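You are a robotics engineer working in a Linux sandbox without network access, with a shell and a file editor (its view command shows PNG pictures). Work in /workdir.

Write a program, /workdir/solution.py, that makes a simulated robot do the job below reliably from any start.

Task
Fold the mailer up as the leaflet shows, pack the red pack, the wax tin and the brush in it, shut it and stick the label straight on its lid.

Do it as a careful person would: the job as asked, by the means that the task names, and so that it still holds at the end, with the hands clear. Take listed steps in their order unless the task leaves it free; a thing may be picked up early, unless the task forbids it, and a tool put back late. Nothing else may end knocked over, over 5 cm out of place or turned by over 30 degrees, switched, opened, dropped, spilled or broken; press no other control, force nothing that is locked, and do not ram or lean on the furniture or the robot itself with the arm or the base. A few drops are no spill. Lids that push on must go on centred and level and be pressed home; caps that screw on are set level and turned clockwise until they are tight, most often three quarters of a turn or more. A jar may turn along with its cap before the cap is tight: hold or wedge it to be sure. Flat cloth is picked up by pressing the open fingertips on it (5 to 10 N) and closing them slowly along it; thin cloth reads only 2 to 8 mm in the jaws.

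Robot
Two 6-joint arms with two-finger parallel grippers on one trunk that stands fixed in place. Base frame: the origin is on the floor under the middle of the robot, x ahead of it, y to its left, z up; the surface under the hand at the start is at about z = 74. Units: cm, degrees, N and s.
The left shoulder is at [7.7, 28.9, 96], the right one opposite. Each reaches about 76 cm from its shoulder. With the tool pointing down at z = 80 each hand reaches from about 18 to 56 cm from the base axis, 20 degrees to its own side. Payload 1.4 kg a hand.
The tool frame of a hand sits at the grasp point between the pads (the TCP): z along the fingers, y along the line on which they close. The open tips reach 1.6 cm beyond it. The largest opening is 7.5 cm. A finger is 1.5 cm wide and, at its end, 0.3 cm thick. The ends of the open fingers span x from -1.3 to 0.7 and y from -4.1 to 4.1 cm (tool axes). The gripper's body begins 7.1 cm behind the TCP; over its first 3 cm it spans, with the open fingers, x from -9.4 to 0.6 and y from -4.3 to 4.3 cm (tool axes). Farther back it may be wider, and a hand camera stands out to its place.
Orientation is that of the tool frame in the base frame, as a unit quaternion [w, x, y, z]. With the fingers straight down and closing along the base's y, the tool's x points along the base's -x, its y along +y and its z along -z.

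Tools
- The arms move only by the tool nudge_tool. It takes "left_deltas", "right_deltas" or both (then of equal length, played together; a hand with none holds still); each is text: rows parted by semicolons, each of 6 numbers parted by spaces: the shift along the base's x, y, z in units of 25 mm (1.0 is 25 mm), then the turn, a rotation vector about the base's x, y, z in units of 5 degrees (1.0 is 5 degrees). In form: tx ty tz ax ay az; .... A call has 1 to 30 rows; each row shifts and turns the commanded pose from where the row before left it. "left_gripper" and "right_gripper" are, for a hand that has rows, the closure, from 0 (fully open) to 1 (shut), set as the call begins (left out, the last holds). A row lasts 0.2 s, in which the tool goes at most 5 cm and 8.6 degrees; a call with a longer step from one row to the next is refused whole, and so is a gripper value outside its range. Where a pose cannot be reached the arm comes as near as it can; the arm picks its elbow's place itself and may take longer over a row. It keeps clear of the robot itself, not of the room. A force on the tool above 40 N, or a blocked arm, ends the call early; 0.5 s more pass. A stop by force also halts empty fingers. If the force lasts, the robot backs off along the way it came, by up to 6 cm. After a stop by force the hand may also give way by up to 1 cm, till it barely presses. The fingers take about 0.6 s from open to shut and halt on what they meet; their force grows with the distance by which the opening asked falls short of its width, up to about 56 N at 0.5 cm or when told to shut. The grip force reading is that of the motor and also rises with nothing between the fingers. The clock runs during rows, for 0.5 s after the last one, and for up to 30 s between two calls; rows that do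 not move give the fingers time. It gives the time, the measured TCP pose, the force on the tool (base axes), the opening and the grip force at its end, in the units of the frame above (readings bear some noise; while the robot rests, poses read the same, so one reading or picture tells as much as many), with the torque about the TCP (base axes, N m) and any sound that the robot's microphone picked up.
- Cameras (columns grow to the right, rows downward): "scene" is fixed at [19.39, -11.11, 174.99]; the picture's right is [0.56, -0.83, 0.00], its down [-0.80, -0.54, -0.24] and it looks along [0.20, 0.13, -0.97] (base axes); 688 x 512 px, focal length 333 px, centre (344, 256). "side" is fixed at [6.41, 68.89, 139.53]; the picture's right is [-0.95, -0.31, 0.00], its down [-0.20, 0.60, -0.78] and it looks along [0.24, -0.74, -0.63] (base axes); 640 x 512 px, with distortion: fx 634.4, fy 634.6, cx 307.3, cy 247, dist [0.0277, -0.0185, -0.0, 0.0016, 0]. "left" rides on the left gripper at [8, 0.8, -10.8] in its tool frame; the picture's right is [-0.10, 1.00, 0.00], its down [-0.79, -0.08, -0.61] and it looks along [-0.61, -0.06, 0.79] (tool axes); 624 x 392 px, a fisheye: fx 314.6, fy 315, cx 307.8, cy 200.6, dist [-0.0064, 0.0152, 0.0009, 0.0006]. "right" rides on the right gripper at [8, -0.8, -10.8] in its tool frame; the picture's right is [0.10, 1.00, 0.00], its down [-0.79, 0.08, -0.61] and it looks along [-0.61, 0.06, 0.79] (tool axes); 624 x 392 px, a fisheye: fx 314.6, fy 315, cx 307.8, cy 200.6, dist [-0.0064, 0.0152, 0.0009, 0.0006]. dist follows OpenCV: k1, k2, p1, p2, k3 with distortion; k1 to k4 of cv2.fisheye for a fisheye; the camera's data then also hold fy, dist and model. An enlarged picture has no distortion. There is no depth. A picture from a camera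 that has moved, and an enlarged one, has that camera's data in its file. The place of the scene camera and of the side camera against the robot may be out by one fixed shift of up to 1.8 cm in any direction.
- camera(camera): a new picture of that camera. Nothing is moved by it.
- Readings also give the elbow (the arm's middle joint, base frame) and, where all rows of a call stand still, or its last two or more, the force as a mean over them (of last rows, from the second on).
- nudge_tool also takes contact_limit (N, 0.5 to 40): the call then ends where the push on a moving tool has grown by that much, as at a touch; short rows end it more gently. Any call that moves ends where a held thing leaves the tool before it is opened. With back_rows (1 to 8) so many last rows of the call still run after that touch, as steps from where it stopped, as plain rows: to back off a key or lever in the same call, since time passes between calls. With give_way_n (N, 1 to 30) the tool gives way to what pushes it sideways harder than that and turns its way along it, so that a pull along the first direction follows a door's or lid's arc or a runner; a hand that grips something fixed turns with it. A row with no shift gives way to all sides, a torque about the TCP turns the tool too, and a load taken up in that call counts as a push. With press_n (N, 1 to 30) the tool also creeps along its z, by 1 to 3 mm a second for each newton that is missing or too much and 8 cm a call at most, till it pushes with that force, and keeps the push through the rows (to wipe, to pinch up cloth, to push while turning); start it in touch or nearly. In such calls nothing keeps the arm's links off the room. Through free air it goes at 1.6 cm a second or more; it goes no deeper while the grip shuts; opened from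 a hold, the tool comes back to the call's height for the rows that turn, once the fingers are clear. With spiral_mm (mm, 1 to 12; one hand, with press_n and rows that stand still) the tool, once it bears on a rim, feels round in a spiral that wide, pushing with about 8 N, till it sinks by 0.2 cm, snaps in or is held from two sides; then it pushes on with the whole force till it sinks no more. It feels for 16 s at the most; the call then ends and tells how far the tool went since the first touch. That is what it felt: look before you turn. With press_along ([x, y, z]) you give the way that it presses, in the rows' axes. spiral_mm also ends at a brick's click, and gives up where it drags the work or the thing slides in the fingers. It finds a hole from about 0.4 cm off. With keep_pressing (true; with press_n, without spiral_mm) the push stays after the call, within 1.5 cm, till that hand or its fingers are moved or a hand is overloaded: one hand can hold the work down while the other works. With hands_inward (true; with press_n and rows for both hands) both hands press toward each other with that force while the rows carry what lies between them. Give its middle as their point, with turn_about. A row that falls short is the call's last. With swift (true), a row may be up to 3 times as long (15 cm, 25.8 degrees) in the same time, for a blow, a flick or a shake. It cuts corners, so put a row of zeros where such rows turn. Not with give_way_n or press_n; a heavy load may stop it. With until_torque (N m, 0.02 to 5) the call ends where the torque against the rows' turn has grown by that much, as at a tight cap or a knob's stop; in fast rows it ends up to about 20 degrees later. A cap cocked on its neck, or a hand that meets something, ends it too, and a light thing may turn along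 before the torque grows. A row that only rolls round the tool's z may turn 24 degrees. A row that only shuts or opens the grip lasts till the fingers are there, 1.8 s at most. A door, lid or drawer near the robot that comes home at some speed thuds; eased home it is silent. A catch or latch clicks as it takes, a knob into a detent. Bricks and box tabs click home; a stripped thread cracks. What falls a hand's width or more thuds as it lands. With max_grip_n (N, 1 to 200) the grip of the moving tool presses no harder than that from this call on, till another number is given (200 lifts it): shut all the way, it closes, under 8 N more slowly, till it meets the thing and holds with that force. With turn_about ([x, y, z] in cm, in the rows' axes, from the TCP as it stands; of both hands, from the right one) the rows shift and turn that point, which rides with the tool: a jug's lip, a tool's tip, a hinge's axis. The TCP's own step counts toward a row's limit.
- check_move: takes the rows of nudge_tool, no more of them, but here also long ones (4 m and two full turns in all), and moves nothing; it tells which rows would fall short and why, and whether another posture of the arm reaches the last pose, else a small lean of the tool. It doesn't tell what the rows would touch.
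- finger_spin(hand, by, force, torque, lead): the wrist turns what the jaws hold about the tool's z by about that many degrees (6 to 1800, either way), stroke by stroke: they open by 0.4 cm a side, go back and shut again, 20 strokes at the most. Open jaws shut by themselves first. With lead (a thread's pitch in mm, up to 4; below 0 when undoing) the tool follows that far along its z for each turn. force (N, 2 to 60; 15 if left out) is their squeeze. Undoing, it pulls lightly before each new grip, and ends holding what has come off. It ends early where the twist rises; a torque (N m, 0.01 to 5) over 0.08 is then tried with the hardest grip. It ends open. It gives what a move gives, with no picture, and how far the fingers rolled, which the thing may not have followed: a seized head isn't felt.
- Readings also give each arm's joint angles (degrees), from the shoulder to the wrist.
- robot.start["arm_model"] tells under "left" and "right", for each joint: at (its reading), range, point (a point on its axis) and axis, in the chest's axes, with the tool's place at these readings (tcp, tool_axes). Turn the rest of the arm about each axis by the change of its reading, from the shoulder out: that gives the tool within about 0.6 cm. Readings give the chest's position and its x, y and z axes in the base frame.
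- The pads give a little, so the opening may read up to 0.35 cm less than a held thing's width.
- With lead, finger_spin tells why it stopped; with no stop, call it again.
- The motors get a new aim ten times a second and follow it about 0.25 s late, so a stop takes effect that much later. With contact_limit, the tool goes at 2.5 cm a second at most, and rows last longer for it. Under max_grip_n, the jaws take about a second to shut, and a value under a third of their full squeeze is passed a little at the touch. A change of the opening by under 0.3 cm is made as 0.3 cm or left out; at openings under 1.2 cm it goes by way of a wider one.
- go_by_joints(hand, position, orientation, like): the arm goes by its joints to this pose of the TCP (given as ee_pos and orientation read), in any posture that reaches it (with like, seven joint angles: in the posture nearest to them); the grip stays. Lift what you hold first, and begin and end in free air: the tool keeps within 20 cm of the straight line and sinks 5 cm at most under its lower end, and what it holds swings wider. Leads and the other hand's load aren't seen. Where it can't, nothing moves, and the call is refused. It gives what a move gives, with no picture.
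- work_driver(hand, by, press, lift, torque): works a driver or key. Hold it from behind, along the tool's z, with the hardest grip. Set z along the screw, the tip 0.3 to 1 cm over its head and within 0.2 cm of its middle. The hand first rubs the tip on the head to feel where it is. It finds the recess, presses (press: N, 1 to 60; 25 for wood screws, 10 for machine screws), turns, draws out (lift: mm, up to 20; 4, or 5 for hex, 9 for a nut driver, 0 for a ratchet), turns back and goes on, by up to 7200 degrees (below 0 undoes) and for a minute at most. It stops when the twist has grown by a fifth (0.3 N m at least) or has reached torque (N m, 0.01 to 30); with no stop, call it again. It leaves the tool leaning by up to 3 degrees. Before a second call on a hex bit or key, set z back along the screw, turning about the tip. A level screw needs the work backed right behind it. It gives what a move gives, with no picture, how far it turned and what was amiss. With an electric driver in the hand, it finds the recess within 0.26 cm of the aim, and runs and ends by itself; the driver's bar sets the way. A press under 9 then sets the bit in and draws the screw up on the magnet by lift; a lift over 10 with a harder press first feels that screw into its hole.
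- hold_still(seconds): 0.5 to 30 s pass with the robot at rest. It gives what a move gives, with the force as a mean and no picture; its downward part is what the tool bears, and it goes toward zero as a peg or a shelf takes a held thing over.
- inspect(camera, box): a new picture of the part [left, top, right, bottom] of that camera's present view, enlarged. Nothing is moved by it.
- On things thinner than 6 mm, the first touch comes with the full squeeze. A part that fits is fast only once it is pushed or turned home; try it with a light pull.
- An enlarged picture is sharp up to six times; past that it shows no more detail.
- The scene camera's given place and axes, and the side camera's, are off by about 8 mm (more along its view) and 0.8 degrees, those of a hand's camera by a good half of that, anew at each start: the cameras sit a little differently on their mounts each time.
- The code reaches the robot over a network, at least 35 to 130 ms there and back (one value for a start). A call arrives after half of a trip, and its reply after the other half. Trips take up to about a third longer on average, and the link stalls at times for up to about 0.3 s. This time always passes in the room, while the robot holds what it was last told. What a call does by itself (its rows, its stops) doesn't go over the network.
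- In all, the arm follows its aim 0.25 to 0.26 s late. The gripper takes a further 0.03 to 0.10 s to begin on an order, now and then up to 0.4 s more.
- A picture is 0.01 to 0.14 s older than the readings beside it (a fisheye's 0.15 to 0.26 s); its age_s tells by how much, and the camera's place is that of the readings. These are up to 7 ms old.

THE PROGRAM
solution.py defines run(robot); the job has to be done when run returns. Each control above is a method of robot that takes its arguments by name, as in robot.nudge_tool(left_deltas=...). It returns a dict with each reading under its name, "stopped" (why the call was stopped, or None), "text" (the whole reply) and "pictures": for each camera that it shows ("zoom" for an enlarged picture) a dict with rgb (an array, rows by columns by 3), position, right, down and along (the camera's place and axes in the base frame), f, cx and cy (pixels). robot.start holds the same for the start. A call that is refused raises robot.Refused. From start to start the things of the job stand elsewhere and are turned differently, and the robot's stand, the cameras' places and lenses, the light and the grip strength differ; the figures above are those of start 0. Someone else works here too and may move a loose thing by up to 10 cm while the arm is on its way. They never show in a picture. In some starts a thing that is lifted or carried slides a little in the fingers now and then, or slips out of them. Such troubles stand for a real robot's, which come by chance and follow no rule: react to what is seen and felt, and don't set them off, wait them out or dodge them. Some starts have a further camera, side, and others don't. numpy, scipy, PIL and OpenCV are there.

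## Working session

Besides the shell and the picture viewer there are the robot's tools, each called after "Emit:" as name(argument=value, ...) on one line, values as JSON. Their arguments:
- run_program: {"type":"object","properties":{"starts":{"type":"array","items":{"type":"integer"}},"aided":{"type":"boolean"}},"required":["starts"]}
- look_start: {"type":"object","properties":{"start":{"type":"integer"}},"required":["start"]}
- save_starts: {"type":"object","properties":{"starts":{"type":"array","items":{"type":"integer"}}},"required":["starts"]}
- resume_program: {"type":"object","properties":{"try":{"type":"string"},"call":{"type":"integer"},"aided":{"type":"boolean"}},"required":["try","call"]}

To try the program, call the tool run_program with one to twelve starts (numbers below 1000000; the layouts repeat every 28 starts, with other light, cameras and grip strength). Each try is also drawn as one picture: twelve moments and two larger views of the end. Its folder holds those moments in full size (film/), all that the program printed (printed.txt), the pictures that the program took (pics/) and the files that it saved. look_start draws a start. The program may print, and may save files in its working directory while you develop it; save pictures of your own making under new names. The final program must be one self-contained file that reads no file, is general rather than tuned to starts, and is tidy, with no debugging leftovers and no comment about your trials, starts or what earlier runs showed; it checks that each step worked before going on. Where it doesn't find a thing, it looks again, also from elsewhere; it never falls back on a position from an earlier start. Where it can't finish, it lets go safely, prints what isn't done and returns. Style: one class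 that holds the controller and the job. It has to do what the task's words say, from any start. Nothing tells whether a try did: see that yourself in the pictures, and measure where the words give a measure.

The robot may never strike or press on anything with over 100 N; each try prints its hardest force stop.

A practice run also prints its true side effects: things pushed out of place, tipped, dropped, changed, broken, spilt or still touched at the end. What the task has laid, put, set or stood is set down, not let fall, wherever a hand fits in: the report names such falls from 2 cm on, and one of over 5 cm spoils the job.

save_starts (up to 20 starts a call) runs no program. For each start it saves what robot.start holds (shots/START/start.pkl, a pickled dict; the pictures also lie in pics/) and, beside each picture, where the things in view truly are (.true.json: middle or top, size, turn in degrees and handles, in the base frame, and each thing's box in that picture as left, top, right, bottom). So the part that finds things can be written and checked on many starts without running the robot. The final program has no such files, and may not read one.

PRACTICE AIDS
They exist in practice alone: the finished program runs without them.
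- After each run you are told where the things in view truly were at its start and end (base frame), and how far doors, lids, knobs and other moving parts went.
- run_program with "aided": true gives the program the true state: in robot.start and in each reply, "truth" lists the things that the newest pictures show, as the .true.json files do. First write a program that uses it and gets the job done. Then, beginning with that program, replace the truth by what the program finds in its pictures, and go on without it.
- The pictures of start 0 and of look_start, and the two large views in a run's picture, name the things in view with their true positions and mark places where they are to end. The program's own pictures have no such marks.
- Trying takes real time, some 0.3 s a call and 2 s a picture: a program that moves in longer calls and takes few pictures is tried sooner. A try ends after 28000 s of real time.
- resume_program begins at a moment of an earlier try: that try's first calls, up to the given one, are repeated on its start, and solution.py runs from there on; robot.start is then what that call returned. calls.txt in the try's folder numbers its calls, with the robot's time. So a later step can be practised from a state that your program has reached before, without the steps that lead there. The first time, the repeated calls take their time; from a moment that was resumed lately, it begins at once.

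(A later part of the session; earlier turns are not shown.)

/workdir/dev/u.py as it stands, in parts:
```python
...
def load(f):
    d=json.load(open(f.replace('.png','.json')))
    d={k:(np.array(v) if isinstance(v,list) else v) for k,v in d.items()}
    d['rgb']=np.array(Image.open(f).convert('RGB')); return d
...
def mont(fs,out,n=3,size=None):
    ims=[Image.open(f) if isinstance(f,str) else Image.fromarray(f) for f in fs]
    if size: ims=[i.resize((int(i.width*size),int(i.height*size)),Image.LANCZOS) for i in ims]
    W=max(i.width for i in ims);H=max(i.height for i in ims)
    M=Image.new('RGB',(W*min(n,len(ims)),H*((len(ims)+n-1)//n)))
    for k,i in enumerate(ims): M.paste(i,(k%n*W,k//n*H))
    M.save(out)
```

```bash
cd /workdir/dev; cat geo.py model.py ctl.py dbg.py
```

```text
import re
import numpy as np
import cv2
from functools import lru_cache
from types import SimpleNamespace
from scipy import ndimage
from scipy.spatial import ConvexHull
from scipy.spatial.transform import Rotation

HANDS = ("left", "right")
TABLE = 74.0
JOINTS = [0, 1, 3, 4, 5, 6]
# Degrees by which a joint trails its command, its play, and its servo gain in N m per degree.
FRICTION = np.array([0.28, 1.18, 0.77, 0.72, 0.68, 0.57])
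DROOP = np.array([0.0, -0.18, 0.0, -0.04, -0.08, 0.0])
PLAY = np.array([0.22, 0.06, 0.02, 0.05, 0.05, 0.06])
GAIN = np.radians([80.0, 80.0, 80.0, 10.0, 10.0, 10.0])
# Error terms of an arm: joint zeros, camera mount (shift, turn), stand (shift, turn), sag of joints 2 to 5.
ERROR_MEAN = np.r_[0, 0.4, 0.2, np.zeros(9), 0.3, 0, 0.1, 0, -0.75, 0, 0.06, 0.03, 0.55, 1.15]
ERROR_SPREAD = np.r_[0.5, 0.8, 0.8, 2.5, 2.0, 3.0, [0.35] * 3, [0.3] * 3, 0.9, 0.3, 0.25, 0.15, 0.25, 0.05, 0.03, 0.04, 0.1, 0.2]


def vec(*values):
    return np.array(values, float)


def unit(v):
    v = np.asarray(v, float)
    return v / np.maximum(np.linalg.norm(v, axis=-1, keepdims=True), 1e-12)


def turn(degrees):
    """Rotation matrix of a rotation vector in degrees."""
    return cv2.Rodrigues(np.radians(np.asarray(degrees, float)))[0]


def turn_of(matrix):
    return np.degrees(Rotation.from_matrix(matrix[:3, :3]).as_rotvec())


def pose(position=(0, 0, 0), rotation=None):
    result = np.eye(4)
    result[:3, 3] = position
    if rotation is not None:
        result[:3, :3] = rotation
    return result


def about(point, degrees):
    """The motion that turns about an axis through a point."""
    rotation = turn(degrees)
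    return pose(np.asarray(point, float) - rotation @ point, rotation)


def inverse(frame):
    return pose(-frame[:3, :3].T @ frame[:3, 3], frame[:3, :3].T)


def carry(frame, points):
    return np.asarray(points, float) @ frame[:3, :3].T + frame[:3, 3]


def difference(a, b):
    """Shift and turn that lead from pose b to pose a."""
    return np.r_[a[:3, 3] - b[:3, 3], turn_of(a[:3, :3] @ b[:3, :3].T)]


def shifted(frame, step):
    return pose(frame[:3, 3] + step[:3], turn(step[3:]) @ frame[:3, :3])


def chain(arm, angles):
    """Tool pose, joint places and joint axes at the given joint angles."""
    frame = np.eye(4)
    places, axes = [], []
    for point, axis, angle in zip(arm.points, arm.axes, angles - arm.zero):
        places.append(carry(frame, point))
        axes.append(frame[:3, :3] @ axis)
        frame = frame @ about(point, axis * angle)
    return frame @ arm.tool, np.array(places), np.array(axes)


def weight_torques(arm, angles):
    tool, places, axes = chain(arm, angles)
    centres = np.array([places[1:3].mean(0), places[2:4].mean(0), places[3], places[4], carry(tool, [-4.4, 0, -12])])
    weights = vec(1.4, 1.0, 0.45, 0.4, 0.8) * 0.0981 * (vec(1, 2, 2, 3, 5) >= np.arange(6)[:, None])
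    levers = weights @ centres - weights.sum(1)[:, None] * places
    return levers[:, 0] * axes[:, 1] - levers[:, 1] * axes[:, 0]


def true_pose(arm, angles, way, errors=None, load=None):
    """Where the tool really is at these motor readings, reached in the directions `way`."""
    errors = arm.errors if errors is None else errors
    load = weight_torques(arm, angles) if load is None else load
    sag = np.r_[0, errors[18:22], 0] * (load - vec(0, 11, 5.7, 0.6, 0, 0))
    stand = pose(errors[12:15]) @ about(vec(35, 0, 80), errors[15:18])
    return stand @ chain(arm, angles + errors[:6] + sag - PLAY * way)[0]


def solve(arm, goal, angles):
    """Motor angles near the given ones that bring the real tool to the goal, and what is left of the way."""
    angles = np.array(angles, float)
    scale = vec(1, 1, 1, 0.25, 0.25, 0.25)
    for _ in range(40):
        miss = difference(goal, true_pose(arm, angles, 0.0)) * scale
        if np.linalg.norm(miss) < 0.02:
            break
        tool, places, axes = chain(arm, angles + arm.errors[:6])
        slope = np.c_[np.radians(np.cross(axes, tool[:3, 3] - places)), axes].T * scale[:, None]
        step = np.linalg.solve(slope.T @ slope + 1e-4 * np.eye(6), slope.T @ miss)
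        angles = np.clip(angles + step * min(1.0, 20 / np.abs(step).max()), arm.limits[:, 0], arm.limits[:, 1])
    return angles, np.linalg.norm(miss)


def make_arm(start, name):
    model = start["arm_model"][name]
    chest = vec(0, 0, round(start["chest position"][2]))
    zero = np.array(model["at"])[JOINTS]
    return SimpleNamespace(
        name=name, side=1 if name == "left" else -1, zero=zero,
        limits=np.array(model["range"])[JOINTS] + vec(2.5, -2.5),
        points=np.array(model["point"])[JOINTS] + chest, axes=unit(np.array(model["axis"])[JOINTS]),
        tool=pose(model["tcp"] + chest, Rotation.from_matrix(np.array(model["tool_axes"]).T).as_matrix()),
        errors=ERROR_MEAN.copy(), angles=zero.copy(), aim=zero.copy(), way=np.zeros(6), bias=np.zeros(6))


def read_pose(reply, name):
    w, x, y, z = reply[name + "_orientation"]
    return pose(reply[name + "_ee_pos"], Rotation.from_quat([x, y, z, w]).as_matrix())


def camera_pose(picture):
    axes = np.array([picture["right"], picture["down"], picture["along"]]).T
    return pose(picture["position"], Rotation.from_matrix(axes).as_matrix())


def project(picture, camera, points):
    """Pixels of points for a camera at the given pose."""
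    x, y, z = np.moveaxis(carry(inverse(camera), points), -1, 0)
    k = picture.get("dist")
    if picture.get("model") == "fisheye":
        radius = np.hypot(x, y) + 1e-9
        angle = np.arctan2(radius, z)
        bent = angle * np.polyval([k[3], k[2], k[1], k[0], 1], angle ** 2) / radius
        x, y = x * bent, y * bent
    else:
        x, y = x / np.maximum(z, 1e-3), y / np.maximum(z, 1e-3)
        if k is not None:
            r2 = np.minimum(x * x + y * y, 1.5)
            gain = np.polyval([k[4], k[1], k[0], 1], r2)
            x, y = (x * gain + 2 * k[2] * x * y + k[3] * (r2 + 2 * x * x),
                    y * gain + 2 * k[3] * x * y + k[2] * (r2 + 2 * y * y))
    return np.stack([picture["f"] * x + picture["cx"], picture.get("fy", picture["f"]) * y + picture["cy"]], -1)


UP = vec(0, 0, 1)
CARD = 0.3


def mailer_panels():
    """The blank in its own frame (x toward the lid, y to the left): parent, hinge and outline of each panel."""
    panels = {}

    def add(name, parent, out, distance, outline):
        out = vec(*out, 0)
        panels[name] = SimpleNamespace(parent=parent, out=out, axis=np.cross(out, UP), point=out * distance + UP * CARD / 2,
                                       outline=np.array(outline, float))

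    def whole(half):
        return half + [(x, -y) for x, y in half[::-1]]

    add("base", None, (1, 0), 0, whole([(-5.65, 9.82), (5.65, 9.82)]))
    add("front wall", "base", (-1, 0), 5.65, whole([(-10.9, 0.3), (-11.3, 0.9), (-11.9, 1.15), (-11.9, 9.5), (-5.65, 9.5)]))
    add("back wall", "base", (1, 0), 5.65, whole([(5.65, 9.5), (11.95, 9.5)]))
    add("lid", "back wall", (1, 0), 11.95, whole([(11.95, 8.7), (22.6, 8.7)]))
    add("tuck flap", "lid", (1, 0), 22.6, whole([(22.6, 8.15), (26, 8.15), (27.1, 7.85), (27.95, 7.05), (28.3, 5.9)]))
    for hand, side in zip(HANDS, (1, -1)):
        ear = np.array([(5.95, 9.5), (5.95, 14.2), (6.3, 14.65), (10.2, 14.65), (11.5, 12.3), (11.75, 9.5)])
        for name, parent, distance, outline in (
                ("front ear", "front wall", 9.5, ear * (-1, 1)), ("back ear", "back wall", 9.5, ear),
                ("outer wall", "base", 9.82, [(-5.75, 9.82), (-5.75, 16.13), (5.75, 16.13), (5.75, 9.82)]),
                ("wall top", hand + " outer wall", 16.13, [(-5.35, 16.13), (-5.32, 16.8), (5.32, 16.8), (5.35, 16.13)]),
                ("inner wall", hand + " wall top", 16.8, [(-5.32, 16.8), (-5.05, 22.8), (5.05, 22.8), (5.32, 16.8)]),
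                ("lid wing", "lid", 8.7, [(12.2, 8.7), (12.5, 10.3), (13.4, 11.7), (14.7, 12.9), (16.6, 14), (20.2, 14), (21.9, 8.7)])):
            add(hand + " " + name, parent, (0, side), distance, np.multiply(outline, (1, side)))
    return panels


PANELS = mailer_panels()


def panel_frame(name, folds):
    """The motion that takes a panel from the flat blank to where the folds put it."""
    panel = PANELS[name]
    if panel.parent is None:
        return np.eye(4)
    return panel_frame(panel.parent, folds) @ about(panel.point, panel.axis * folds.get(name, 0.0))


def block(xs, ys, zs):
    return np.array(np.meshgrid(xs, ys, zs), float).reshape(3, -1).T


def panel_points(name, step=0.7):
    """Points all over a panel of the flat blank."""
    outline = PANELS[name].outline
    rim = [np.linspace(a, b, int(np.linalg.norm(b - a) / step) + 2) for a, b in zip(outline, np.roll(outline, 1, 0))]
    grid = block(*(np.arange(low, high, 1.5 * step) for low, high in zip(outline.min(0), outline.max(0))), 0)[:, :2]
    inner = [p for p in grid if cv2.pointPolygonTest(outline.astype(np.float32), tuple(p), False) > 0]
    return np.insert(np.vstack(rim + inner), 2, CARD / 2, 1)


@lru_cache(None)
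def hand_parts(side, width):
    """Convex pieces of a hand in its tool frame; the first two are the fingertips."""
    cuts = ((1.55, -1.0, 0.3), (0, -1.8, 0.6), (-3, -5.2, 1.6), (-5.5, -9.5, 2.4))
    parts = [np.vstack([block((heel, 0.5), (k * width / 2, k * (width / 2 + thick)), z) for z, heel, thick in pair])
             for pair in zip(cuts, cuts[1:]) for k in (1, -1)]
    parts += [block((-9.4, 0.6), (-4.3, 4.3), (-10.5, -5.5)), block((-7, -2), (-5.25 - width / 2, 0), (-7.5, -5)),
              block((-7.2, -1.6), (-2.8, 2.8), (-21, -10.5)), block((-2, 9), (-1.5, 1.5), (-13.5, -11.5)),
              block((7.5, 10.5), (0.8 * side - 1.5, 0.8 * side + 1.5), (-13.5, -10.5))]
    return [ConvexHull(part) for part in parts]


def clearance(side, tool, width, points, first=0):
    """About how far the hand is from the nearest of the points; below zero where one lies inside it."""
    local = carry(inverse(tool), points)
    return min((local @ part.equations[:, :3].T + part.equations[:, 3]).max(1).min() for part in hand_parts(side, round(width, 1))[first:])


def hand_corners(side, tool, width, first=0):
    return carry(tool, np.vstack([part.points for part in hand_parts(side, round(width, 1))[first:]]))


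class Trouble(Exception):
    """A step did not work out."""


class Base:
    def __init__(self, robot):
        self.robot = robot
        self.reply = robot.start
        self.arms = {name: make_arm(robot.start, name) for name in HANDS}
        self.left, self.right = self.arms.values()
        for arm in self.arms.values():
            arm.command = read_pose(robot.start, arm.name)
            arm.trim = np.zeros(6)
            arm.push = np.zeros(3)

    def take(self, reply):
        self.reply = reply
        for arm in self.arms.values():
            angles = np.array(reply[arm.name + "_joint angles"])[JOINTS]
            tool, places, axes = chain(arm, angles)
            slope = np.c_[np.radians(np.cross(axes, tool[:3, 3] - places)), axes].T
            miss = difference(read_pose(reply, arm.name), tool)
            arm.angles = angles + np.clip(np.linalg.lstsq(slope, miss, rcond=1e-3)[0], -0.06, 0.06)
            arm.width = reply[arm.name + "_gripper_width"]
        return reply

    def where(self, arm):
        return true_pose(arm, arm.angles, arm.way)

    def aimed(self, arm):
        return true_pose(arm, arm.aim, 0.0)

    def order(self, arm, aim, push):
        """The pose to command so that the arm comes to rest at `aim` and pushes with `push`."""
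        tool, places, axes = chain(arm, aim)
        lead = DROOP + arm.trim + arm.way * (FRICTION + PLAY)
        angles = aim + lead + np.cross(axes, tool[:3, 3] - places) @ push / 100 / GAIN
        return chain(arm, np.clip(angles, arm.limits[:, 0] - 0.5, arm.limits[:, 1] + 0.5))[0]

    def send(self, orders, rest=2, **options):
        """Play lists of commanded poses, one list for each hand named."""
        arms = [self.arms[name] for name in orders]
        ahead = list(zip(*(poses + poses[-1:] * rest for poses in orders.values())))
        while ahead:
            rows, done, last = [], [], [arm.command for arm in arms]
            for index, poses in enumerate(ahead):
                steps = np.array([difference(*pair) for pair in zip(poses, last)])
                parts = int(max(1, np.ceil(np.linalg.norm(steps.reshape(-1, 2, 3), axis=2) / vec(4.9, 8.4)).max()))
                if len(rows) + parts > 30:
                    break
                rows, done, last = rows + [steps / parts / np.repeat([2.5, 5], 3)] * parts, done + [index] * parts, poses
            text = {arm.name + "_deltas": ";".join(" ".join("%.5f" % x for x in row[i]) for row in rows) for i, arm in enumerate(arms)}
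            reply = self.take(self.robot.nudge_tool(**text, **options))
            short = [key + " " + str(reply[key]) for key in reply if "out of reach" in key]
            for arm, commanded in zip(arms, last):
                arm.command = read_pose(reply, arm.name) if reply["stopped"] or short else commanded
            if "left the tool" in (reply["stopped"] or ""):
                row = re.search(r"row (\d+)", reply["stopped"])
                ahead = ahead[done[int(row[1]) - 1 if row else -1]:]
            elif reply["stopped"] or short:
                for arm in arms:
                    arm.aim, arm.push, arm.trim = arm.angles.copy(), np.zeros(3), np.zeros(6)
                raise Trouble(reply["stopped"] or short[0])
            else:
                ahead = ahead[done[-1] + 1:]

    def move(self, paths, speed=8.0, push=None, grip=None, within=None, **options):
        """Lead the real tools through lists of poses, all hands in step."""
        paths = {name: [self.aimed(self.arms[name])] + (list(p) if isinstance(p, list) else [p]) for name, p in paths.items()}
        tracks = {name: [] for name in paths}
        stages = max(map(len, paths.values())) - 1
        ramp = max(np.linalg.norm((push or {}).get(name, 0) - self.arms[name].push) for name in paths) / 2.0
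        for k in range(stages):
            legs = {name: (p[min(k, len(p) - 1)], p[min(k + 1, len(p) - 1)]) for name, p in paths.items()}
            gaps = {name: difference(b, a) for name, (a, b) in legs.items()}
            count = int(max(1, ramp / stages, *(np.ceil(max(np.linalg.norm(g[:3]) / (0.2 * speed), np.linalg.norm(g[3:]) / min(7.5, 1.2 * speed)))
                                 for g in gaps.values())))
            for name in paths:
                tracks[name] += [shifted(legs[name][0], gaps[name] * (i + 1) / count) for i in range(count)]
        aims = {}
        for name, track in tracks.items():
            aims[name] = [self.arms[name].aim]
            for goal in track:
                aim, miss = solve(self.arms[name], goal, aims[name][-1])
                if miss > 0.5:
                    raise Trouble("the %s arm cannot reach %s %s" % (name, goal[:3, 3].round(), aim.round()))
                aims[name].append(aim)
        orders = {}
        for name in paths:
            arm = self.arms[name]
            pushes = np.linspace(arm.push, (push or {}).get(name, np.zeros(3)), len(aims[name]))
            orders[name] = []
            for aim, arm.push in zip(aims[name][1:], pushes[1:]):
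                way = np.clip(arm.way + (aim - arm.aim) / 0.1, -1, 1)
                arm.trim *= np.exp(-np.abs(aim - arm.aim) / 8 - np.abs(way - arm.way))
                arm.aim, arm.way = aim, way
                orders[name].append(self.order(arm, aim, arm.push))
        options.update({name + "_gripper": float(np.clip(1 - width / 7.5, 0, 1)) for name, width in (grip or {}).items()})
        self.send(orders, **options)
        if within:
            self.settle(list(paths), within)

    def settle(self, names, within):
        """In free air, correct the commands till the tools rest where they should."""
        for _ in range(3):
            orders = {}
            for name in names:
                arm = self.arms[name]
                if np.linalg.norm(difference(self.aimed(arm), self.where(arm))[:3]) > within:
                    miss = arm.aim + PLAY * arm.way - arm.angles
                    off = np.abs(miss) > vec(0.15, 0.2, 0.2, 0.35, 0.4, 0.8)
                    same = miss * arm.way > 0
                    arm.trim = np.where(off, np.where(same, arm.trim + 0.8 * miss, -0.1 * np.sign(miss)), arm.trim)
                    arm.way = np.where(off, np.sign(miss), arm.way)
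                    orders[name] = [self.order(arm, arm.aim, arm.push)]
            if not orders:
                break
            self.send(orders)

import pickle, glob
np.set_printoptions(precision=2,suppress=True,linewidth=200)
DOWN=np.diag([-1.,1,-1])
def Rx(a): return turn([a,0,0])
def Ry(a): return turn([0,a,0])
def Rz(a): return turn([0,0,a])
class Dbg(Base):
    told={}
    def __init__(s,robot,resume=None):
        Base.__init__(s,robot); s.n=0; s.cams=dict(robot.start.get('pictures',{})); s.things={}
        class W:
            def __getattr__(w,k):
                f=getattr(robot,k)
                if k in('start','Refused'): return f
                def g(**a):
                    s.n+=1; r=f(**a)
                    for l in r['text'].split('\n'):
                        if re.search('sound|heard|click|thud|micro|crack',l): print('SOUND',s.n,l[:100])
                    return r
                return g
        s.robot=W()
        if resume:
            f=open(glob.glob('/workdir/runs/%s*/states.pkl'%resume[0])[0],'rb')
            while f.peek(1):
                d=pickle.load(f)
                if d['n']<=resume[1]: last=d
            s.__dict__.update(last); s.n=resume[1]; s.left,s.right=s.arms.values(); s.take(robot.start)
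            for a in s.arms.values(): a.__dict__.setdefault('trim',np.zeros(6))
        else:
            C=pickle.load(open('/workdir/dev/calib.pkl','rb'))
            for h,a in s.arms.items(): a.errors=C.get((tuple(robot.start['left_ee_pos']),h),a.errors)
            s.note(robot.start); s.take(robot.start)
    def save(s,name):
        print('SAVE',name,'call',s.n)
    def send(s,*a,**k):
        try: Base.send(s,*a,**k)
        finally:
            with open('states.pkl','ab') as f: pickle.dump({k:v for k,v in s.__dict__.items() if k not in('robot','cams','reply')},f)
    def note(s,r):
        s.fresh={t['name']:t for t in r.get('truth') or []}; s.things.update(s.fresh)
        m=s.things.get('mailer')
        if m: s.true_box=pose([*m['centre'][:2],TABLE],Rz(m['yaw']+90))
    def T(s,p,R,tip=(0,0,1.6)): return s.box@pose(np.array(p,float)-R@np.array(tip,float),R)
    def show(s,tag,hs=HANDS,tip=(0,0,1.6)):
        for h in hs:
            a=s.arms[h]; d=difference(s.where(a),s.aimed(a))
            print(tag,h[0],carry(inverse(s.box)@s.where(a),tip),'e',d[:3],'F',s.reply[h+'_force'],a.width)
    def cam(s,c):
        r=s.robot.camera(camera=c); s.cams[c]=r['pictures'][c]; s.note(r); return s.cams[c]
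    def zoom(s,c,P,rad):
        P=carry(s.box,P); p=s.cams[c]; q=project(p,camera_pose(p),P); k=rad*p['f']/np.linalg.norm(P-p['position']); h,w=p['rgb'].shape[:2]
        b=[max(0,q[0]-k),max(0,q[1]-k*h/w),min(w,q[0]+k),min(h,q[1]+k*h/w)]
        r=s.robot.inspect(camera=c,box=[int(x) for x in b]); s.note(r); return r['pictures']['zoom']
    def tr(s,tag,*cams):
        F={}
        for c in cams: s.cam(c); F.update(s.fresh)
        m=F.get('mailer')
        print(tag,s.n,*(['(%.1f %.1f %.1f y%d t%d)'%(*m['centre'][:2],m['centre'][2]-74,m['yaw']+90,m['tilt'])] if m else []),*[''.join(w[0] for w in n.split()[1:]).upper()+'=%.0f'%x['now'] for n,x in sorted(F.items()) if abs(x.get('now',0)-s.told.get(n,0))>1.4 and not s.told.update({n:x['now']})])

def run(robot):
    try: go(robot)
    except Exception as e:
        import traceback; print('TROUBLE',repr(e)[:200],[(f.name,f.lineno) for f in traceback.extract_tb(e.__traceback__)[1:4]],traceback.extract_tb(e.__traceback__)[1].line[:90])
```

```bash
cd /workdir/dev; cat prim.py; cat e1.py
```

```text
TIP=(-.25,0,1.55)
def O(arm,yaw=0,pitch=0,roll=0): return Rz(-arm.side*yaw)@Rx(-arm.side*roll)@Ry(-pitch)@DOWN
def cs(a): return np.cos(np.radians(a)),np.sin(np.radians(a))
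UP=vec(0,0,1)
class X(Dbg):
    def P(s,p,R,tip=TIP): return s.T(p,R,tip)
    def jaws(s,arm,w,**k): s.move({arm.name:s.aimed(arm)},push={arm.name:arm.push},grip={arm.name:w},**{'rest':5,**k})
    def up(s,arm,dz=6):
        if arm.push.any(): s.go(arm,pose((0,0,.7))@s.aimed(arm),speed=3)
        s.go(arm,pose((0,0,dz))@s.aimed(arm))
    def park(s,arm):
        s.up(arm,max(1,88-s.aimed(arm)[2,3])); s.go(arm,s.P((-4,arm.side*20,20),O(arm,60,35)),grip=0,max_grip_n=200)
    def see(s,tag,*c):
        s.tr(tag,*(c or ('side',))); s.box=s.true_box
    def hold(s,arm,p,R,h=9,F=16):
        s.go(arm,[s.P((*p,h),R),s.P((*p,1.5),R)],grip=0,max_grip_n=200); s.go(arm,s.P((*p,.5),R),push=(0,0,-F),speed=3)
    def ang(s,name,*cams):
        for c in cams or ('side','left','right','scene'):
            s.cam(c); t=s.fresh.get('mailer '+name)
            if t: return t['now']
    def pinch(s,arm,H,out,L,R,by=40,F=18,N=8):
        H,out=np.array(H,float),np.array(out,float); ax=np.cross(out,UP); w=min(7.5,L+1.6); k=-np.sign(R[:,1]@out)
        low=.5 if R[2,0]<-.03 else -.25
        ti,to=vec(low,k*w/2,1.6),vec(low,-k*w/2,1.6); mid=H+out*(L/2+.1)
        P=lambda z,t,tip:s.P(mid-out*k*tip[1]+UP*z,turn(-ax*t)@R,tip)
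        Z=lambda tip:carry(inverse(s.box)@s.where(arm),tip)
        s.go(arm,[P(4,7,to),P(.6,7,to)],grip=w,max_grip_n=200,within=.25)
        s.go(arm,P(-.2,7,to),push=-UP*6,speed=3); zo=Z(to)[2]
        s.go(arm,P(.1,-1,ti),push=-UP*6,speed=3); zi=Z(ti)[2]
        t=np.degrees((zi-zo)/L)+.3
        s.go(arm,P(zi-.1,t,ti),push=-UP*F,speed=3)
        s.jaws(arm,L-1.5,max_grip_n=N,rest=6); o='pinch zo %.2f zi %.2f w%.2f'%(zo,zi,arm.width)
        G=s.aimed(arm); Q=carry(G,(low,k*arm.width/2,1.6))
        s.go(arm,[about(Q,s.box[:3,:3]@ax*a)@G for a in np.linspace(0,by,int(by/7)+2)[1:]],push=(0,0,-F),speed=12,rest=0)
        ok=arm.width>L-1.3; s.tr(o+' w%.2f'%arm.width,arm.name)
        s.jaws(arm,7.5,max_grip_n=200); s.up(arm,2); s.go(arm,P(6,0,to)); return ok
    def go(s,arm,path,speed=12,push=None,grip=None,**k):
        w=arm.width if grip is None else grip; obs={'plate':block((16.5,13,9,5),np.arange(-42,42,1.5),(79.2,81,83,85,86.2))}
        for n in ('red pack','wax tin','brush'):
            if n in s.things: obs[n]=block((-2,0,2),(-2,0,2),.9)+s.things[n]['centre']
        for T in path if isinstance(path,list) else [path]:
            c={n:clearance(arm.side,T,w,p) for n,p in obs.items()}; c['table']=hand_corners(arm.side,T,w,4)[:,2].min()-TABLE
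            bad={n:round(v,1) for n,v in c.items() if v<.4}
            if bad: print('NEAR',s.n,arm.name,bad); break
        if max(solve(arm,T,arm.aim)[0][2] for T in (path if isinstance(path,list) else [path]))>142: print('TIGHT',s.n)
        s.move({arm.name:path},speed=speed,push=None if push is None else {arm.name:s.box[:3,:3]@np.array(push,float)},grip=None if grip is None else {arm.name:grip},**k)
    def lever(s,arm,H,out,L,R,a0,by=55,F=14,N=8,steps=5):
        H,out=np.array(H,float),np.array(out,float); ax=np.cross(out,UP); k=-np.sign(R[:,1]@out)
        low=.5 if R[2,0]<-.03 else -.25; x=max(L*cs(a0)[0]+.7-7.5,-L-.3)
        P=lambda z,t,w:s.P(H+out*x+UP*z,turn(ax*t)@R,(low,k*w/2,1.6))
        s.go(arm,[P(L*cs(a0)[1]+2,0,7.5),P(L*cs(a0)[1]+.8,0,7.5)],grip=7.5,max_grip_n=200,within=.25)
        s.go(arm,P(.8,0,7.5),speed=6,rest=0); s.go(arm,P(.1,0,7.5),push=-UP*F,speed=3)
        q=arm.aim
        for top in range(20,by+1,3):
            q,m=solve(arm,P(.1,top+4,3),q)
            if m>.1: break
        s.jaws(arm,6.3,max_grip_n=N); o='lever %d w %.1f'%(top,arm.width)
        for t in np.linspace(0,top,steps+1)[1:]:
            s.go(arm,P(.1,t,arm.width-.7),grip=max(0,arm.width-1.5),push=-UP*F,rest=0); o+=' %.1f'%arm.width
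        s.tr(o,arm.name); w=arm.width
        s.go(arm,P(.5,top,w)); s.go(arm,P(.8,top,5),grip=5,max_grip_n=200); s.go(arm,[P(3,top/2,7.5),P(L+2,0,7.5)],grip=7.5)
    def slide(s,arm,x,y,yaw,at=(2,0),h=9):
        R=O(arm,40,20); s.go(arm,[s.P((*at,h),R),s.P((*at,1.5),R)],grip=7.5,max_grip_n=200); s.go(arm,s.P((*at,.45),R),push=-UP*8,speed=3)
        s.box=pose((x,y,TABLE),Rz(yaw)); s.go(arm,s.P((*at,.45),R),push=-UP*8,speed=5); s.up(arm,h)
    def grip_fold(s,arm,H,out,R,r=4,by=60,hold=8):
        H,out=np.array(H,float),np.array(out,float); ax=np.cross(out,UP)
        P=lambda t,z=r,x=0:s.box@about(H,ax*t)@inverse(s.box)@s.P(H+UP*z+out*x,R)
        s.go(arm,[P(0,8.5,1),P(0,r,1)],grip=6,max_grip_n=200,within=.25); s.go(arm,P(0),grip=0,max_grip_n=25,rest=5)
        q=arm.aim
        for top in range(20,by+1,2):
            q,m=solve(arm,P(top+3),q)
            if m>.1: break
        path=[P(t) for t in np.linspace(0,top,6)]
        s.go(arm,path,speed=5,push=-UP*3); s.robot.hold_still(seconds=hold); s.tr('grip_fold %d w%.2f'%(top,arm.width),arm.name)
        s.go(arm,path[::-1],speed=8); s.jaws(arm,4,max_grip_n=200); s.go(arm,P(0,8.5))
    def hold_front(s,arm,v=4.5,t=-12):
        P=lambda z:s.box@about(vec(-5.65,0,.15),(0,t,0))@inverse(s.box)@s.P((-5.65,arm.side*v,z),O(arm,90,35))
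        s.go(arm,P(9),grip=4,max_grip_n=200,within=.25); s.go(arm,P(3.2)); s.jaws(arm,0,max_grip_n=30); s.go(arm,P(3.2),push=-UP*3)
    def let_go(s,arm,w=3.5,h=8):
        s.go(arm,s.where(arm)); s.jaws(arm,w,max_grip_n=200); s.up(arm,h)
    def air_ear(s,arm):
        sd=arm.side; R=O(arm,90,40); w=4.6; tip=(-1,np.sign(R[0,1])*w/2,1.55); P=lambda u,v,z=2.6:s.P((u,sd*v,z),R,tip)
        s.go(arm,[P(-8.5,11.8,10),P(-8.5,11.8)],grip=w,max_grip_n=200,within=.3)
        s.go(arm,[P(-5,11.8),P(-3.2,11.2),P(-2.7,9.5),P(-3,7.8),P(-3.3,6.9)],speed=5); s.tr('ear swept',arm.name)
        s.jaws(arm,0,max_grip_n=20); s.tr('ear pinched %.2f'%arm.width,arm.name)
        s.jaws(arm,w,max_grip_n=200); s.go(arm,[P(-2.9,9),P(-2.9,11.2),P(-2.9,11.2,10)],speed=8)
    def raise_back(s,arm,t0,t1,p1,e0=80,e1=75,then=None):
        ear=arm.name+' back ear'; F=lambda t,e:panel_frame(ear,{'back wall':t,ear:e})
        G=inverse(F(t1,90))@inverse(s.box)@s.P(carry(F(t1,90),(8.4,arm.side*11.9,.15)),O(arm,0,p1))
        P=lambda t,e:s.box@F(t,e)@G
        s.go(arm,P(t0,e0)@pose((0,0,-5)),grip=4,within=.25,max_grip_n=200); s.go(arm,P(t0,e0),speed=6); s.jaws(arm,0); then and then()
        s.go(arm,[P(*a) for a in np.linspace((t0,e0),(t1,e1),7)[1:]],speed=4,push=-UP*3); s.tr('raised %.2f'%arm.width,'side','scene')
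    def back_off(s,arm,w=3.5,d=5):
        s.go(arm,s.where(arm)); s.jaws(arm,w,max_grip_n=200); s.go(arm,s.aimed(arm)@pose((0,0,-d)))
    def roll_over(s,arm):
        sd=arm.side; cams=('side',arm.name)
        P=lambda v,z,roll,w=0,p=30:s.P((0,sd*v,z),O(arm,0,p,roll),(.3,sd*w/2,1.55))
        o=s.left if sd<0 else s.right; G=s.aimed(o)
        s.go(arm,[P(24.5,8,42,0,10),P(24.5,1.2,42,0,10)],grip=0,within=.25)
        s.go(o,s.box@about(vec(0,-sd*10,0),(sd*9,0,0))@inverse(s.box)@G,speed=3); s.tr('tilted',*cams); print(s.things['mailer %s inner wall'%arm.name]['centre'])
        s.go(arm,[P(20.5,1.4,42,0,10),P(20.3,3.5,42,0,10)],speed=5); s.tr('under',*cams)
        s.go(o,G,push=-UP*8)
        s.go(arm,[P(18,7.3,42,0,12),P(14.5,9.9,38,0,25)],speed=5); s.tr('scooped',*cams)
        s.go(arm,[P(10,10.8,35),P(7,10,30),P(5.5,8,25)],speed=5); s.tr('pushed',*cams)
        s.go(arm,[P(8,11,30),P(13,13,35),P(19,14,35)]); s.tr('rest',*cams)
    def tuck_in(s,arm):
        sd=arm.side; cams=('side',arm.name); w=5
        P=lambda v,z,roll,w=0,p=32:s.P((0,sd*v,z),O(arm,0,p,roll),(.3,sd*w/2,1.55))
        s.go(arm,[P(20,11,35,w),P(19,6,35,w)],grip=w,within=.25)
        s.go(arm,[P(13.5,7.5,35,w),P(11.2,6.3,30,w),P(10.2,4.6,22,w)],speed=5); s.tr('over',*cams); s.see('',arm.name)
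        s.go(arm,P(10,4.4,0,w),speed=5); s.tr('down',*cams)
        for w,z in ((4,3.4),(3,2.7),(2,2.2),(0,2)):
            s.go(arm,P(10,z,0,max(w,1)),speed=5,grip=w,max_grip_n=25,rest=4)
        s.tr('w%.2f'%arm.width,*cams)
        for r in (12,-6,0):
            s.go(arm,P(10,2,r,1),speed=3,rest=4); s.tr('r%d w%.2f'%(r,arm.width),arm.name)
        s.jaws(arm,4,max_grip_n=200); s.tr('open',*cams)
    def flatten(s,arm,H,out,L,R):
        H,out=np.array(H,float),np.array(out,float); r=L-1.4; P=lambda x,z:s.P(H+out*x+UP*(z+.75*abs(R[2,0])),R)
        s.go(arm,[P(3.2,L+2),P(3.2,r)],grip=0,within=.3)
        path=[P(r*cs(a)[0],.4+r*cs(a)[1]) for a in np.linspace(90,178,6)]
        s.go(arm,path,speed=5); s.go(arm,path[-1],push=-UP*8,rest=6); s.tr('flat',arm.name); s.go(arm,path[::-1]+[P(3,r),P(3,L+2)])
    def sweep(s,arm,H,out,L,R0,R1,a0=15,a1=175,w=0):
        H,out=np.array(H,float),np.array(out,float); mix=lambda t:turn(turn_of(R1@R0.T)*np.clip(t,0,1))@R0
        tip=vec(-.25,np.sign(R0[:,1]@out)*w/2,1.55); r=L-1.5; P=lambda x,z,R:s.P(H+out*x+UP*(z+.75*abs(R[2,0])+.3*abs(R[2,1])),R,tip)
        pts=[(L+1.2,.4),(L-.7,.5)]+[(L*cs(a)[0]-.8,L*cs(a)[1]-.5) for a in (20,35,50,65,78)]
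        s.go(arm,[P(pts[0][0],L+2,R0),P(*pts[0],R0)],grip=w,within=.2)
        path=[P(*p,R0) for p in pts[1:]]+[P(-.6,r,mix(.5))]
        path+=[P(r*cs(a)[0],.5+r*cs(a)[1],R1) for a in np.linspace(110,a1,5)]
        s.go(arm,path,speed=5)
        s.show('swept',[arm.name],tip); s.tr('swept',arm.name); s.go(arm,path[:-6:-1]+[P(3,r,R1),P(3,L+2,R1)])
    def fe(s,side): print(' FE BE',*[carry(inverse(s.true_box),s.things['mailer %s %s ear'%(side,n)]['centre']) for n in('front','back')])
    def both_ears(s,arm,p=30,u=.9):
        P=lambda u,z:s.P((u,arm.side*9.35,z),O(arm,0,p)); cams=('side',arm.name)
        s.go(arm,P(u-2,9),grip=3.5,max_grip_n=200,within=.25); s.go(arm,P(u,2.4),speed=6,within=.2)
        s.jaws(arm,0,max_grip_n=8,rest=8); s.tr('both %.2f'%arm.width,*cams); s.fe(arm.name)
        for z,F in((1.9,5),(1.4,8),(1.1,10)):
            s.go(arm,P(u,z),push=-UP*F,speed=3); s.tr('drag',*cams); s.fe(arm.name); s.show('',[arm.name])
        s.jaws(arm,0,max_grip_n=200)
    def urge(s,arm,T,most=16,**k):
        F=-arm.push[2]
        for _ in range(6):
            s.go(arm,T,push=-UP*F,speed=4,**k); short=s.where(arm)[2,3]-T[2,3]
            if abs(short)<.35 or (F>=most and short>0) or (F<=0 and short<0): break
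            F=np.clip(F+np.clip(3*short,-5,3),0,most)
        return 'F%.0f e%.1f'%(F,short)
def need(b,name,lo):
    a=b.things['mailer '+name]['now']
    if a<lo: raise Trouble('%s %s'%(name,a))
def go(robot):
    b=s=X(robot,('067',398)); L,R=b.left,b.right; b.see('','left'); cams=('left',); sd=1; arm=L
    P=lambda v,z,roll,w=0,p=16:s.P((-2.3,sd*v,z),O(arm,0,p,roll),(.3,sd*w/2,1.55))
    for r in (8,0):
        s.go(arm,P(10,2.7,r,1),speed=3,rest=4,grip=0,max_grip_n=25); s.tr('r%d w%.2f'%(r,arm.width),arm.name)
    s.jaws(arm,0,max_grip_n=12); b.save('clamped')
    for z in (2.2,1.7,1.2):
        o=s.urge(arm,P(10,z,0,1),24); s.tr(o+' w%.2f'%arm.width,*cams)
    s.go(arm,s.where(arm)); s.jaws(arm,4,max_grip_n=200); s.tr('open',*cams); b.save('latched')
    b.up(L,8); b.let_go(R); b.see('free','side','left','right','scene'); b.save('free')
    for arm in (L,R):
        Q=lambda v,z,p=8:b.P((-.7,arm.side*v,z),O(arm,90,p))
        b.go(arm,Q(9.3,9),grip=3,within=.2); b.go(arm,Q(9.3,7.3),within=.2)
        for F in (10,25):
            b.go(arm,Q(9.3,6.7),push=(0,0,-F),speed=3); b.tr('F%d'%F,arm.name); b.show('',[arm.name])
        b.up(arm,4); b.go(arm,Q(18,12)); b.tr('free',arm.name,'side')
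```

```bash
cd /workdir; ls runs/068_start11 runs/068_start11/film runs/068_start11/pics | head -80; cat dev/v.py dev/f.py dev/st.py dev/off.py; tail -5 runs/068_start11/calls.txt; ls tmp pics start0 start0/pics
```

```text
runs/068_start11:
calls.txt
film
film.png
pics
printed.txt
solution.py
states.pkl

runs/068_start11/film:
00_595s.png
01_595s.png
02_627s.png
03_627s.png
04_627s.png
05_645s.png
06_645s.png
07_682s.png
08_682s.png
09_682s.png
10_686s.png
11_686s.png

runs/068_start11/pics:
467_left.json
467_left.png
468_left.json
468_left.png
470_left.json
470_left.png
472_left.json
472_left.png
480_left.json
480_left.png
486_left.json
486_left.png
488_left.json
488_left.png
491_left.json
491_left.png
496_side.json
496_side.png
497_left.json
497_left.png
498_right.json
498_right.png
499_scene.json
499_scene.png
507_left.json
507_left.png
509_left.json
509_left.png
513_left.json
513_left.png
514_side.json
514_side.png
520_right.json
520_right.png
522_right.json
522_right.png
527_right.json
527_right.png
528_side.json
528_side.png
#!/usr/bin/env python3
# v.py [run] [pattern] [n] [scale] [from] [to] -> tmp/a.png
import sys,glob
from u import *
a=sys.argv[1:]+[None]*6
runs=sorted(glob.glob('/workdir/runs/*'),key=lambda r:int(r.split('/')[-1].split('_')[0]))
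run=runs[-1] if a[0] in(None,'l') else [r for r in runs if int(r.split('/')[-1].split('_')[0])==int(a[0])][0]
fs=[f for f in sorted(glob.glob(run+'/pics/*.png')) if '/000_' not in f and any(k in f.split('/')[-1] for k in (a[1] or '_').split(','))]
fs=fs[int(a[4] or 0):int(a[5]) if a[5] else None]
print(run,[f.split('/')[-1][:-4] for f in fs])
ims=[]
for f in fs:
    im=np.array(Image.open(f).convert('RGB')); cv2.putText(im,f.split('/')[-1][:-4],(5,25),0,.9,(255,255,0),2); ims.append(im)
mont(ims,'/workdir/tmp/a.png',int(a[2] or 3),float(a[3] or 1))
#!/usr/bin/env python3
# f.py [run_prefix] : the two end views of a run -> tmp/a.png
import sys,glob
from PIL import Image
runs=sorted(glob.glob('/workdir/runs/%s*'%(sys.argv[1] if sys.argv[1:] else '')))
im=Image.open(runs[-1]+'/film.png'); im.crop((0,im.height-400,im.width,im.height)).save('/workdir/tmp/a.png')
import sys
from off import *
def states(run):
    f=open(glob.glob('/workdir/runs/%s*/states.pkl'%run)[0],'rb'); o=[]
    while f.peek(1): o.append(pickle.load(f))
    return o
if __name__=='__main__':
  for d in states(sys.argv[1]):
    if d['n']>=int(sys.argv[3]) and d['n']<=int((sys.argv+[9999])[4]):
        a=d['arms'][sys.argv[2]]; T=true_pose(a,a.angles,a.way); B=inverse(d['box'])
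        print(d['n'],'q',a.angles.round(1),'tcp',carry(B@T,TIP),'low',hand_corners(a.side,T,a.width)[:,2].min().round(2)-74,'cmd-read',difference(a.command,chain(a,a.angles)[0]),a.width)
import pickle
for f in ('geo','model','ctl','dbg','prim'): exec(open('/workdir/dev/%s.py'%f).read())
st=pickle.load(open('/workdir/shots/11/start.pkl','rb'))
Lf,Rt=make_arm(st,'left'),make_arm(st,'right')
def TT(p,R,tip=TIP): return pose(np.array(p,float)-R@np.array(tip,float),R)
def ik(arm,T,q=None):
    q=arm.zero.copy() if q is None else q
    A=true_pose(arm,q,0.); g=difference(T,A)
    for t in (.33,.66,1): q,m=solve(arm,shifted(A,g*t),q)
    return q,m
453 682.0 s nudge_tool
454 683.4 s nudge_tool
455 685.2 s nudge_tool
456 685.3 s camera
457 685.5 s camera
pics:

start0:
pics

start0/pics:
000_left.json
000_left.png
000_right.json
000_right.png
000_scene.json
000_scene.png
000_side.json
000_side.png

tmp:
a.png
m_scene_0.png
m_scene_12.png
m_scene_24.png
```

View /workdir/start0/pics/000_scene.png

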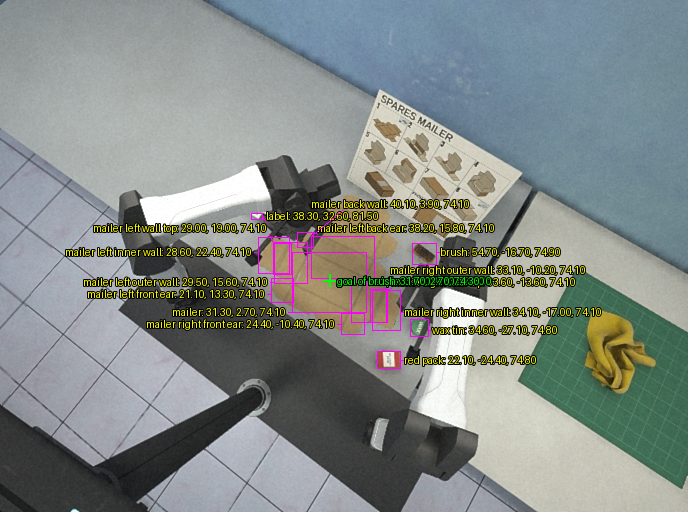

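View /workdir/start0/pics/000_side.png

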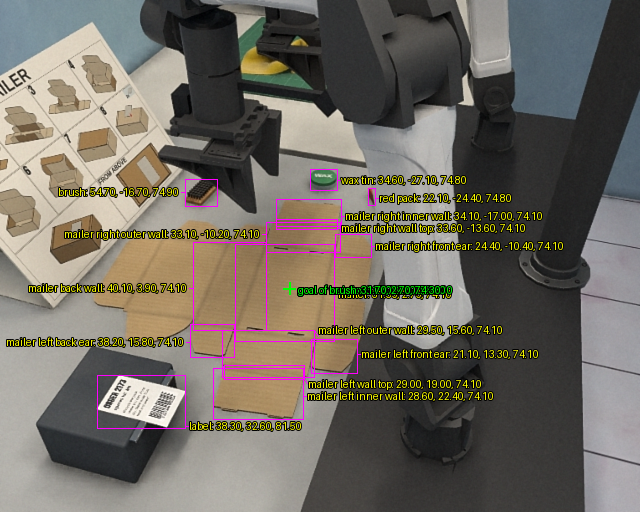

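```bash
cd /workdir/dev; python3 f.py 068; cat ../shots/11/pics/000_scene.true.json | python3 -c "
import json,sys
d=json.load(sys.stdin)
for t in (d if isinstance(d,list) else d.get('things',d)):
    print(t)
" | cut -c1-420 | grep -v 'mailer [a-z]'
```

```text
{'name': 'mailer', 'centre': [40.7, 4.3, 74.1], 'size': [19.6, 11.3, 0.3], 'yaw': -89.0, 'tilt': 0, 'foot_top_z': [74.0, 74.3], 'box': [247, 263, 359, 361]}
{'name': 'red pack', 'centre': [36.5, -25.7, 74.8], 'size': [4.5, 6.2, 1.7], 'yaw': -16.0, 'tilt': 0, 'foot_top_z': [74.0, 75.7], 'box': [213, 167, 237, 203]}
{'name': 'wax tin', 'centre': [55.3, -17.1, 74.8], 'size': [5.0, 5.0, 1.7], 'yaw': 142.0, 'tilt': 0, 'foot_top_z': [74.0, 75.7], 'box': [160, 261, 187, 287]}
{'name': 'brush', 'centre': [45.2, -26.0, 74.9], 'size': [3.4, 7.0, 1.8], 'yaw': 73.0, 'tilt': 0, 'foot_top_z': [74.0, 75.8], 'box': [168, 200, 206, 225]}
{'name': 'label', 'centre': [39.4, 39.2, 81.5], 'size': [5.0, 8.5, 0.0], 'yaw': -87.0, 'tilt': 0, 'foot_top_z': [81.4, 81.6], 'box': [415, 406, 471, 466]}
```

View /workdir/tmp/a.png

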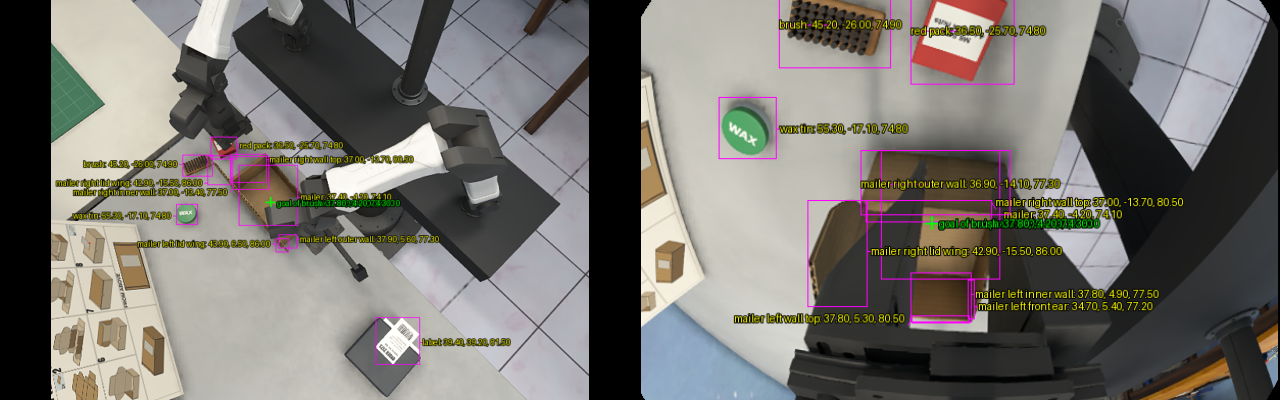

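```bash
cd /workdir/dev; cat u.py; python3 - <<'E'
from u import *
import glob
ims=[]
for s in range(28):
    f='/workdir/shots/%d/pics/000_side.png'%s
    if glob.glob(f):
        im=np.array(Image.open(f).convert('RGB')); cv2.putText(im,str(s),(5,45),0,1.6,(255,0,0),3); ims.append(im)
print(len(ims))
mont(ims[:12],'/workdir/tmp/a.png',4,.7)
E
```

```text
import numpy as np, json, cv2, glob
from PIL import Image
def load(f):
    d=json.load(open(f.replace('.png','.json')))
    d={k:(np.array(v) if isinstance(v,list) else v) for k,v in d.items()}
    d['rgb']=np.array(Image.open(f).convert('RGB')); return d
def proj(p,P):
    P=np.asarray(P,float); R=np.array([p['right'],p['down'],p['along']]); c=(P-p['position'])@R.T
    x=c[...,0]/c[...,2]; y=c[...,1]/c[...,2]; m=p.get('model')
    if m=='fisheye':
        r=np.hypot(c[...,0],c[...,1])+1e-12; t=np.arctan2(r,c[...,2]); k=p['dist']
        td=t*(1+k[0]*t**2+k[1]*t**4+k[2]*t**6+k[3]*t**8); x=c[...,0]/r*td; y=c[...,1]/r*td
    elif m=='radial':
        k=p['dist']; r2=x*x+y*y; g=1+k[0]*r2+k[1]*r2**2+k[4]*r2**3
        x,y=x*g+2*k[2]*x*y+k[3]*(r2+2*x*x), y*g+k[2]*(r2+2*y*y)+2*k[3]*x*y
    return np.stack([p['f']*x+p['cx'],p.get('fy',p['f'])*y+p['cy']],-1)
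def mont(fs,out,n=3,size=None):
    ims=[Image.open(f) if isinstance(f,str) else Image.fromarray(f) for f in fs]
    if size: ims=[i.resize((int(i.width*size),int(i.height*size)),Image.LANCZOS) for i in ims]
    W=max(i.width for i in ims);H=max(i.height for i in ims)
    M=Image.new('RGB',(W*min(n,len(ims)),H*((len(ims)+n-1)//n)))
    for k,i in enumerate(ims): M.paste(i,(k%n*W,k//n*H))
    M.save(out)
28
```

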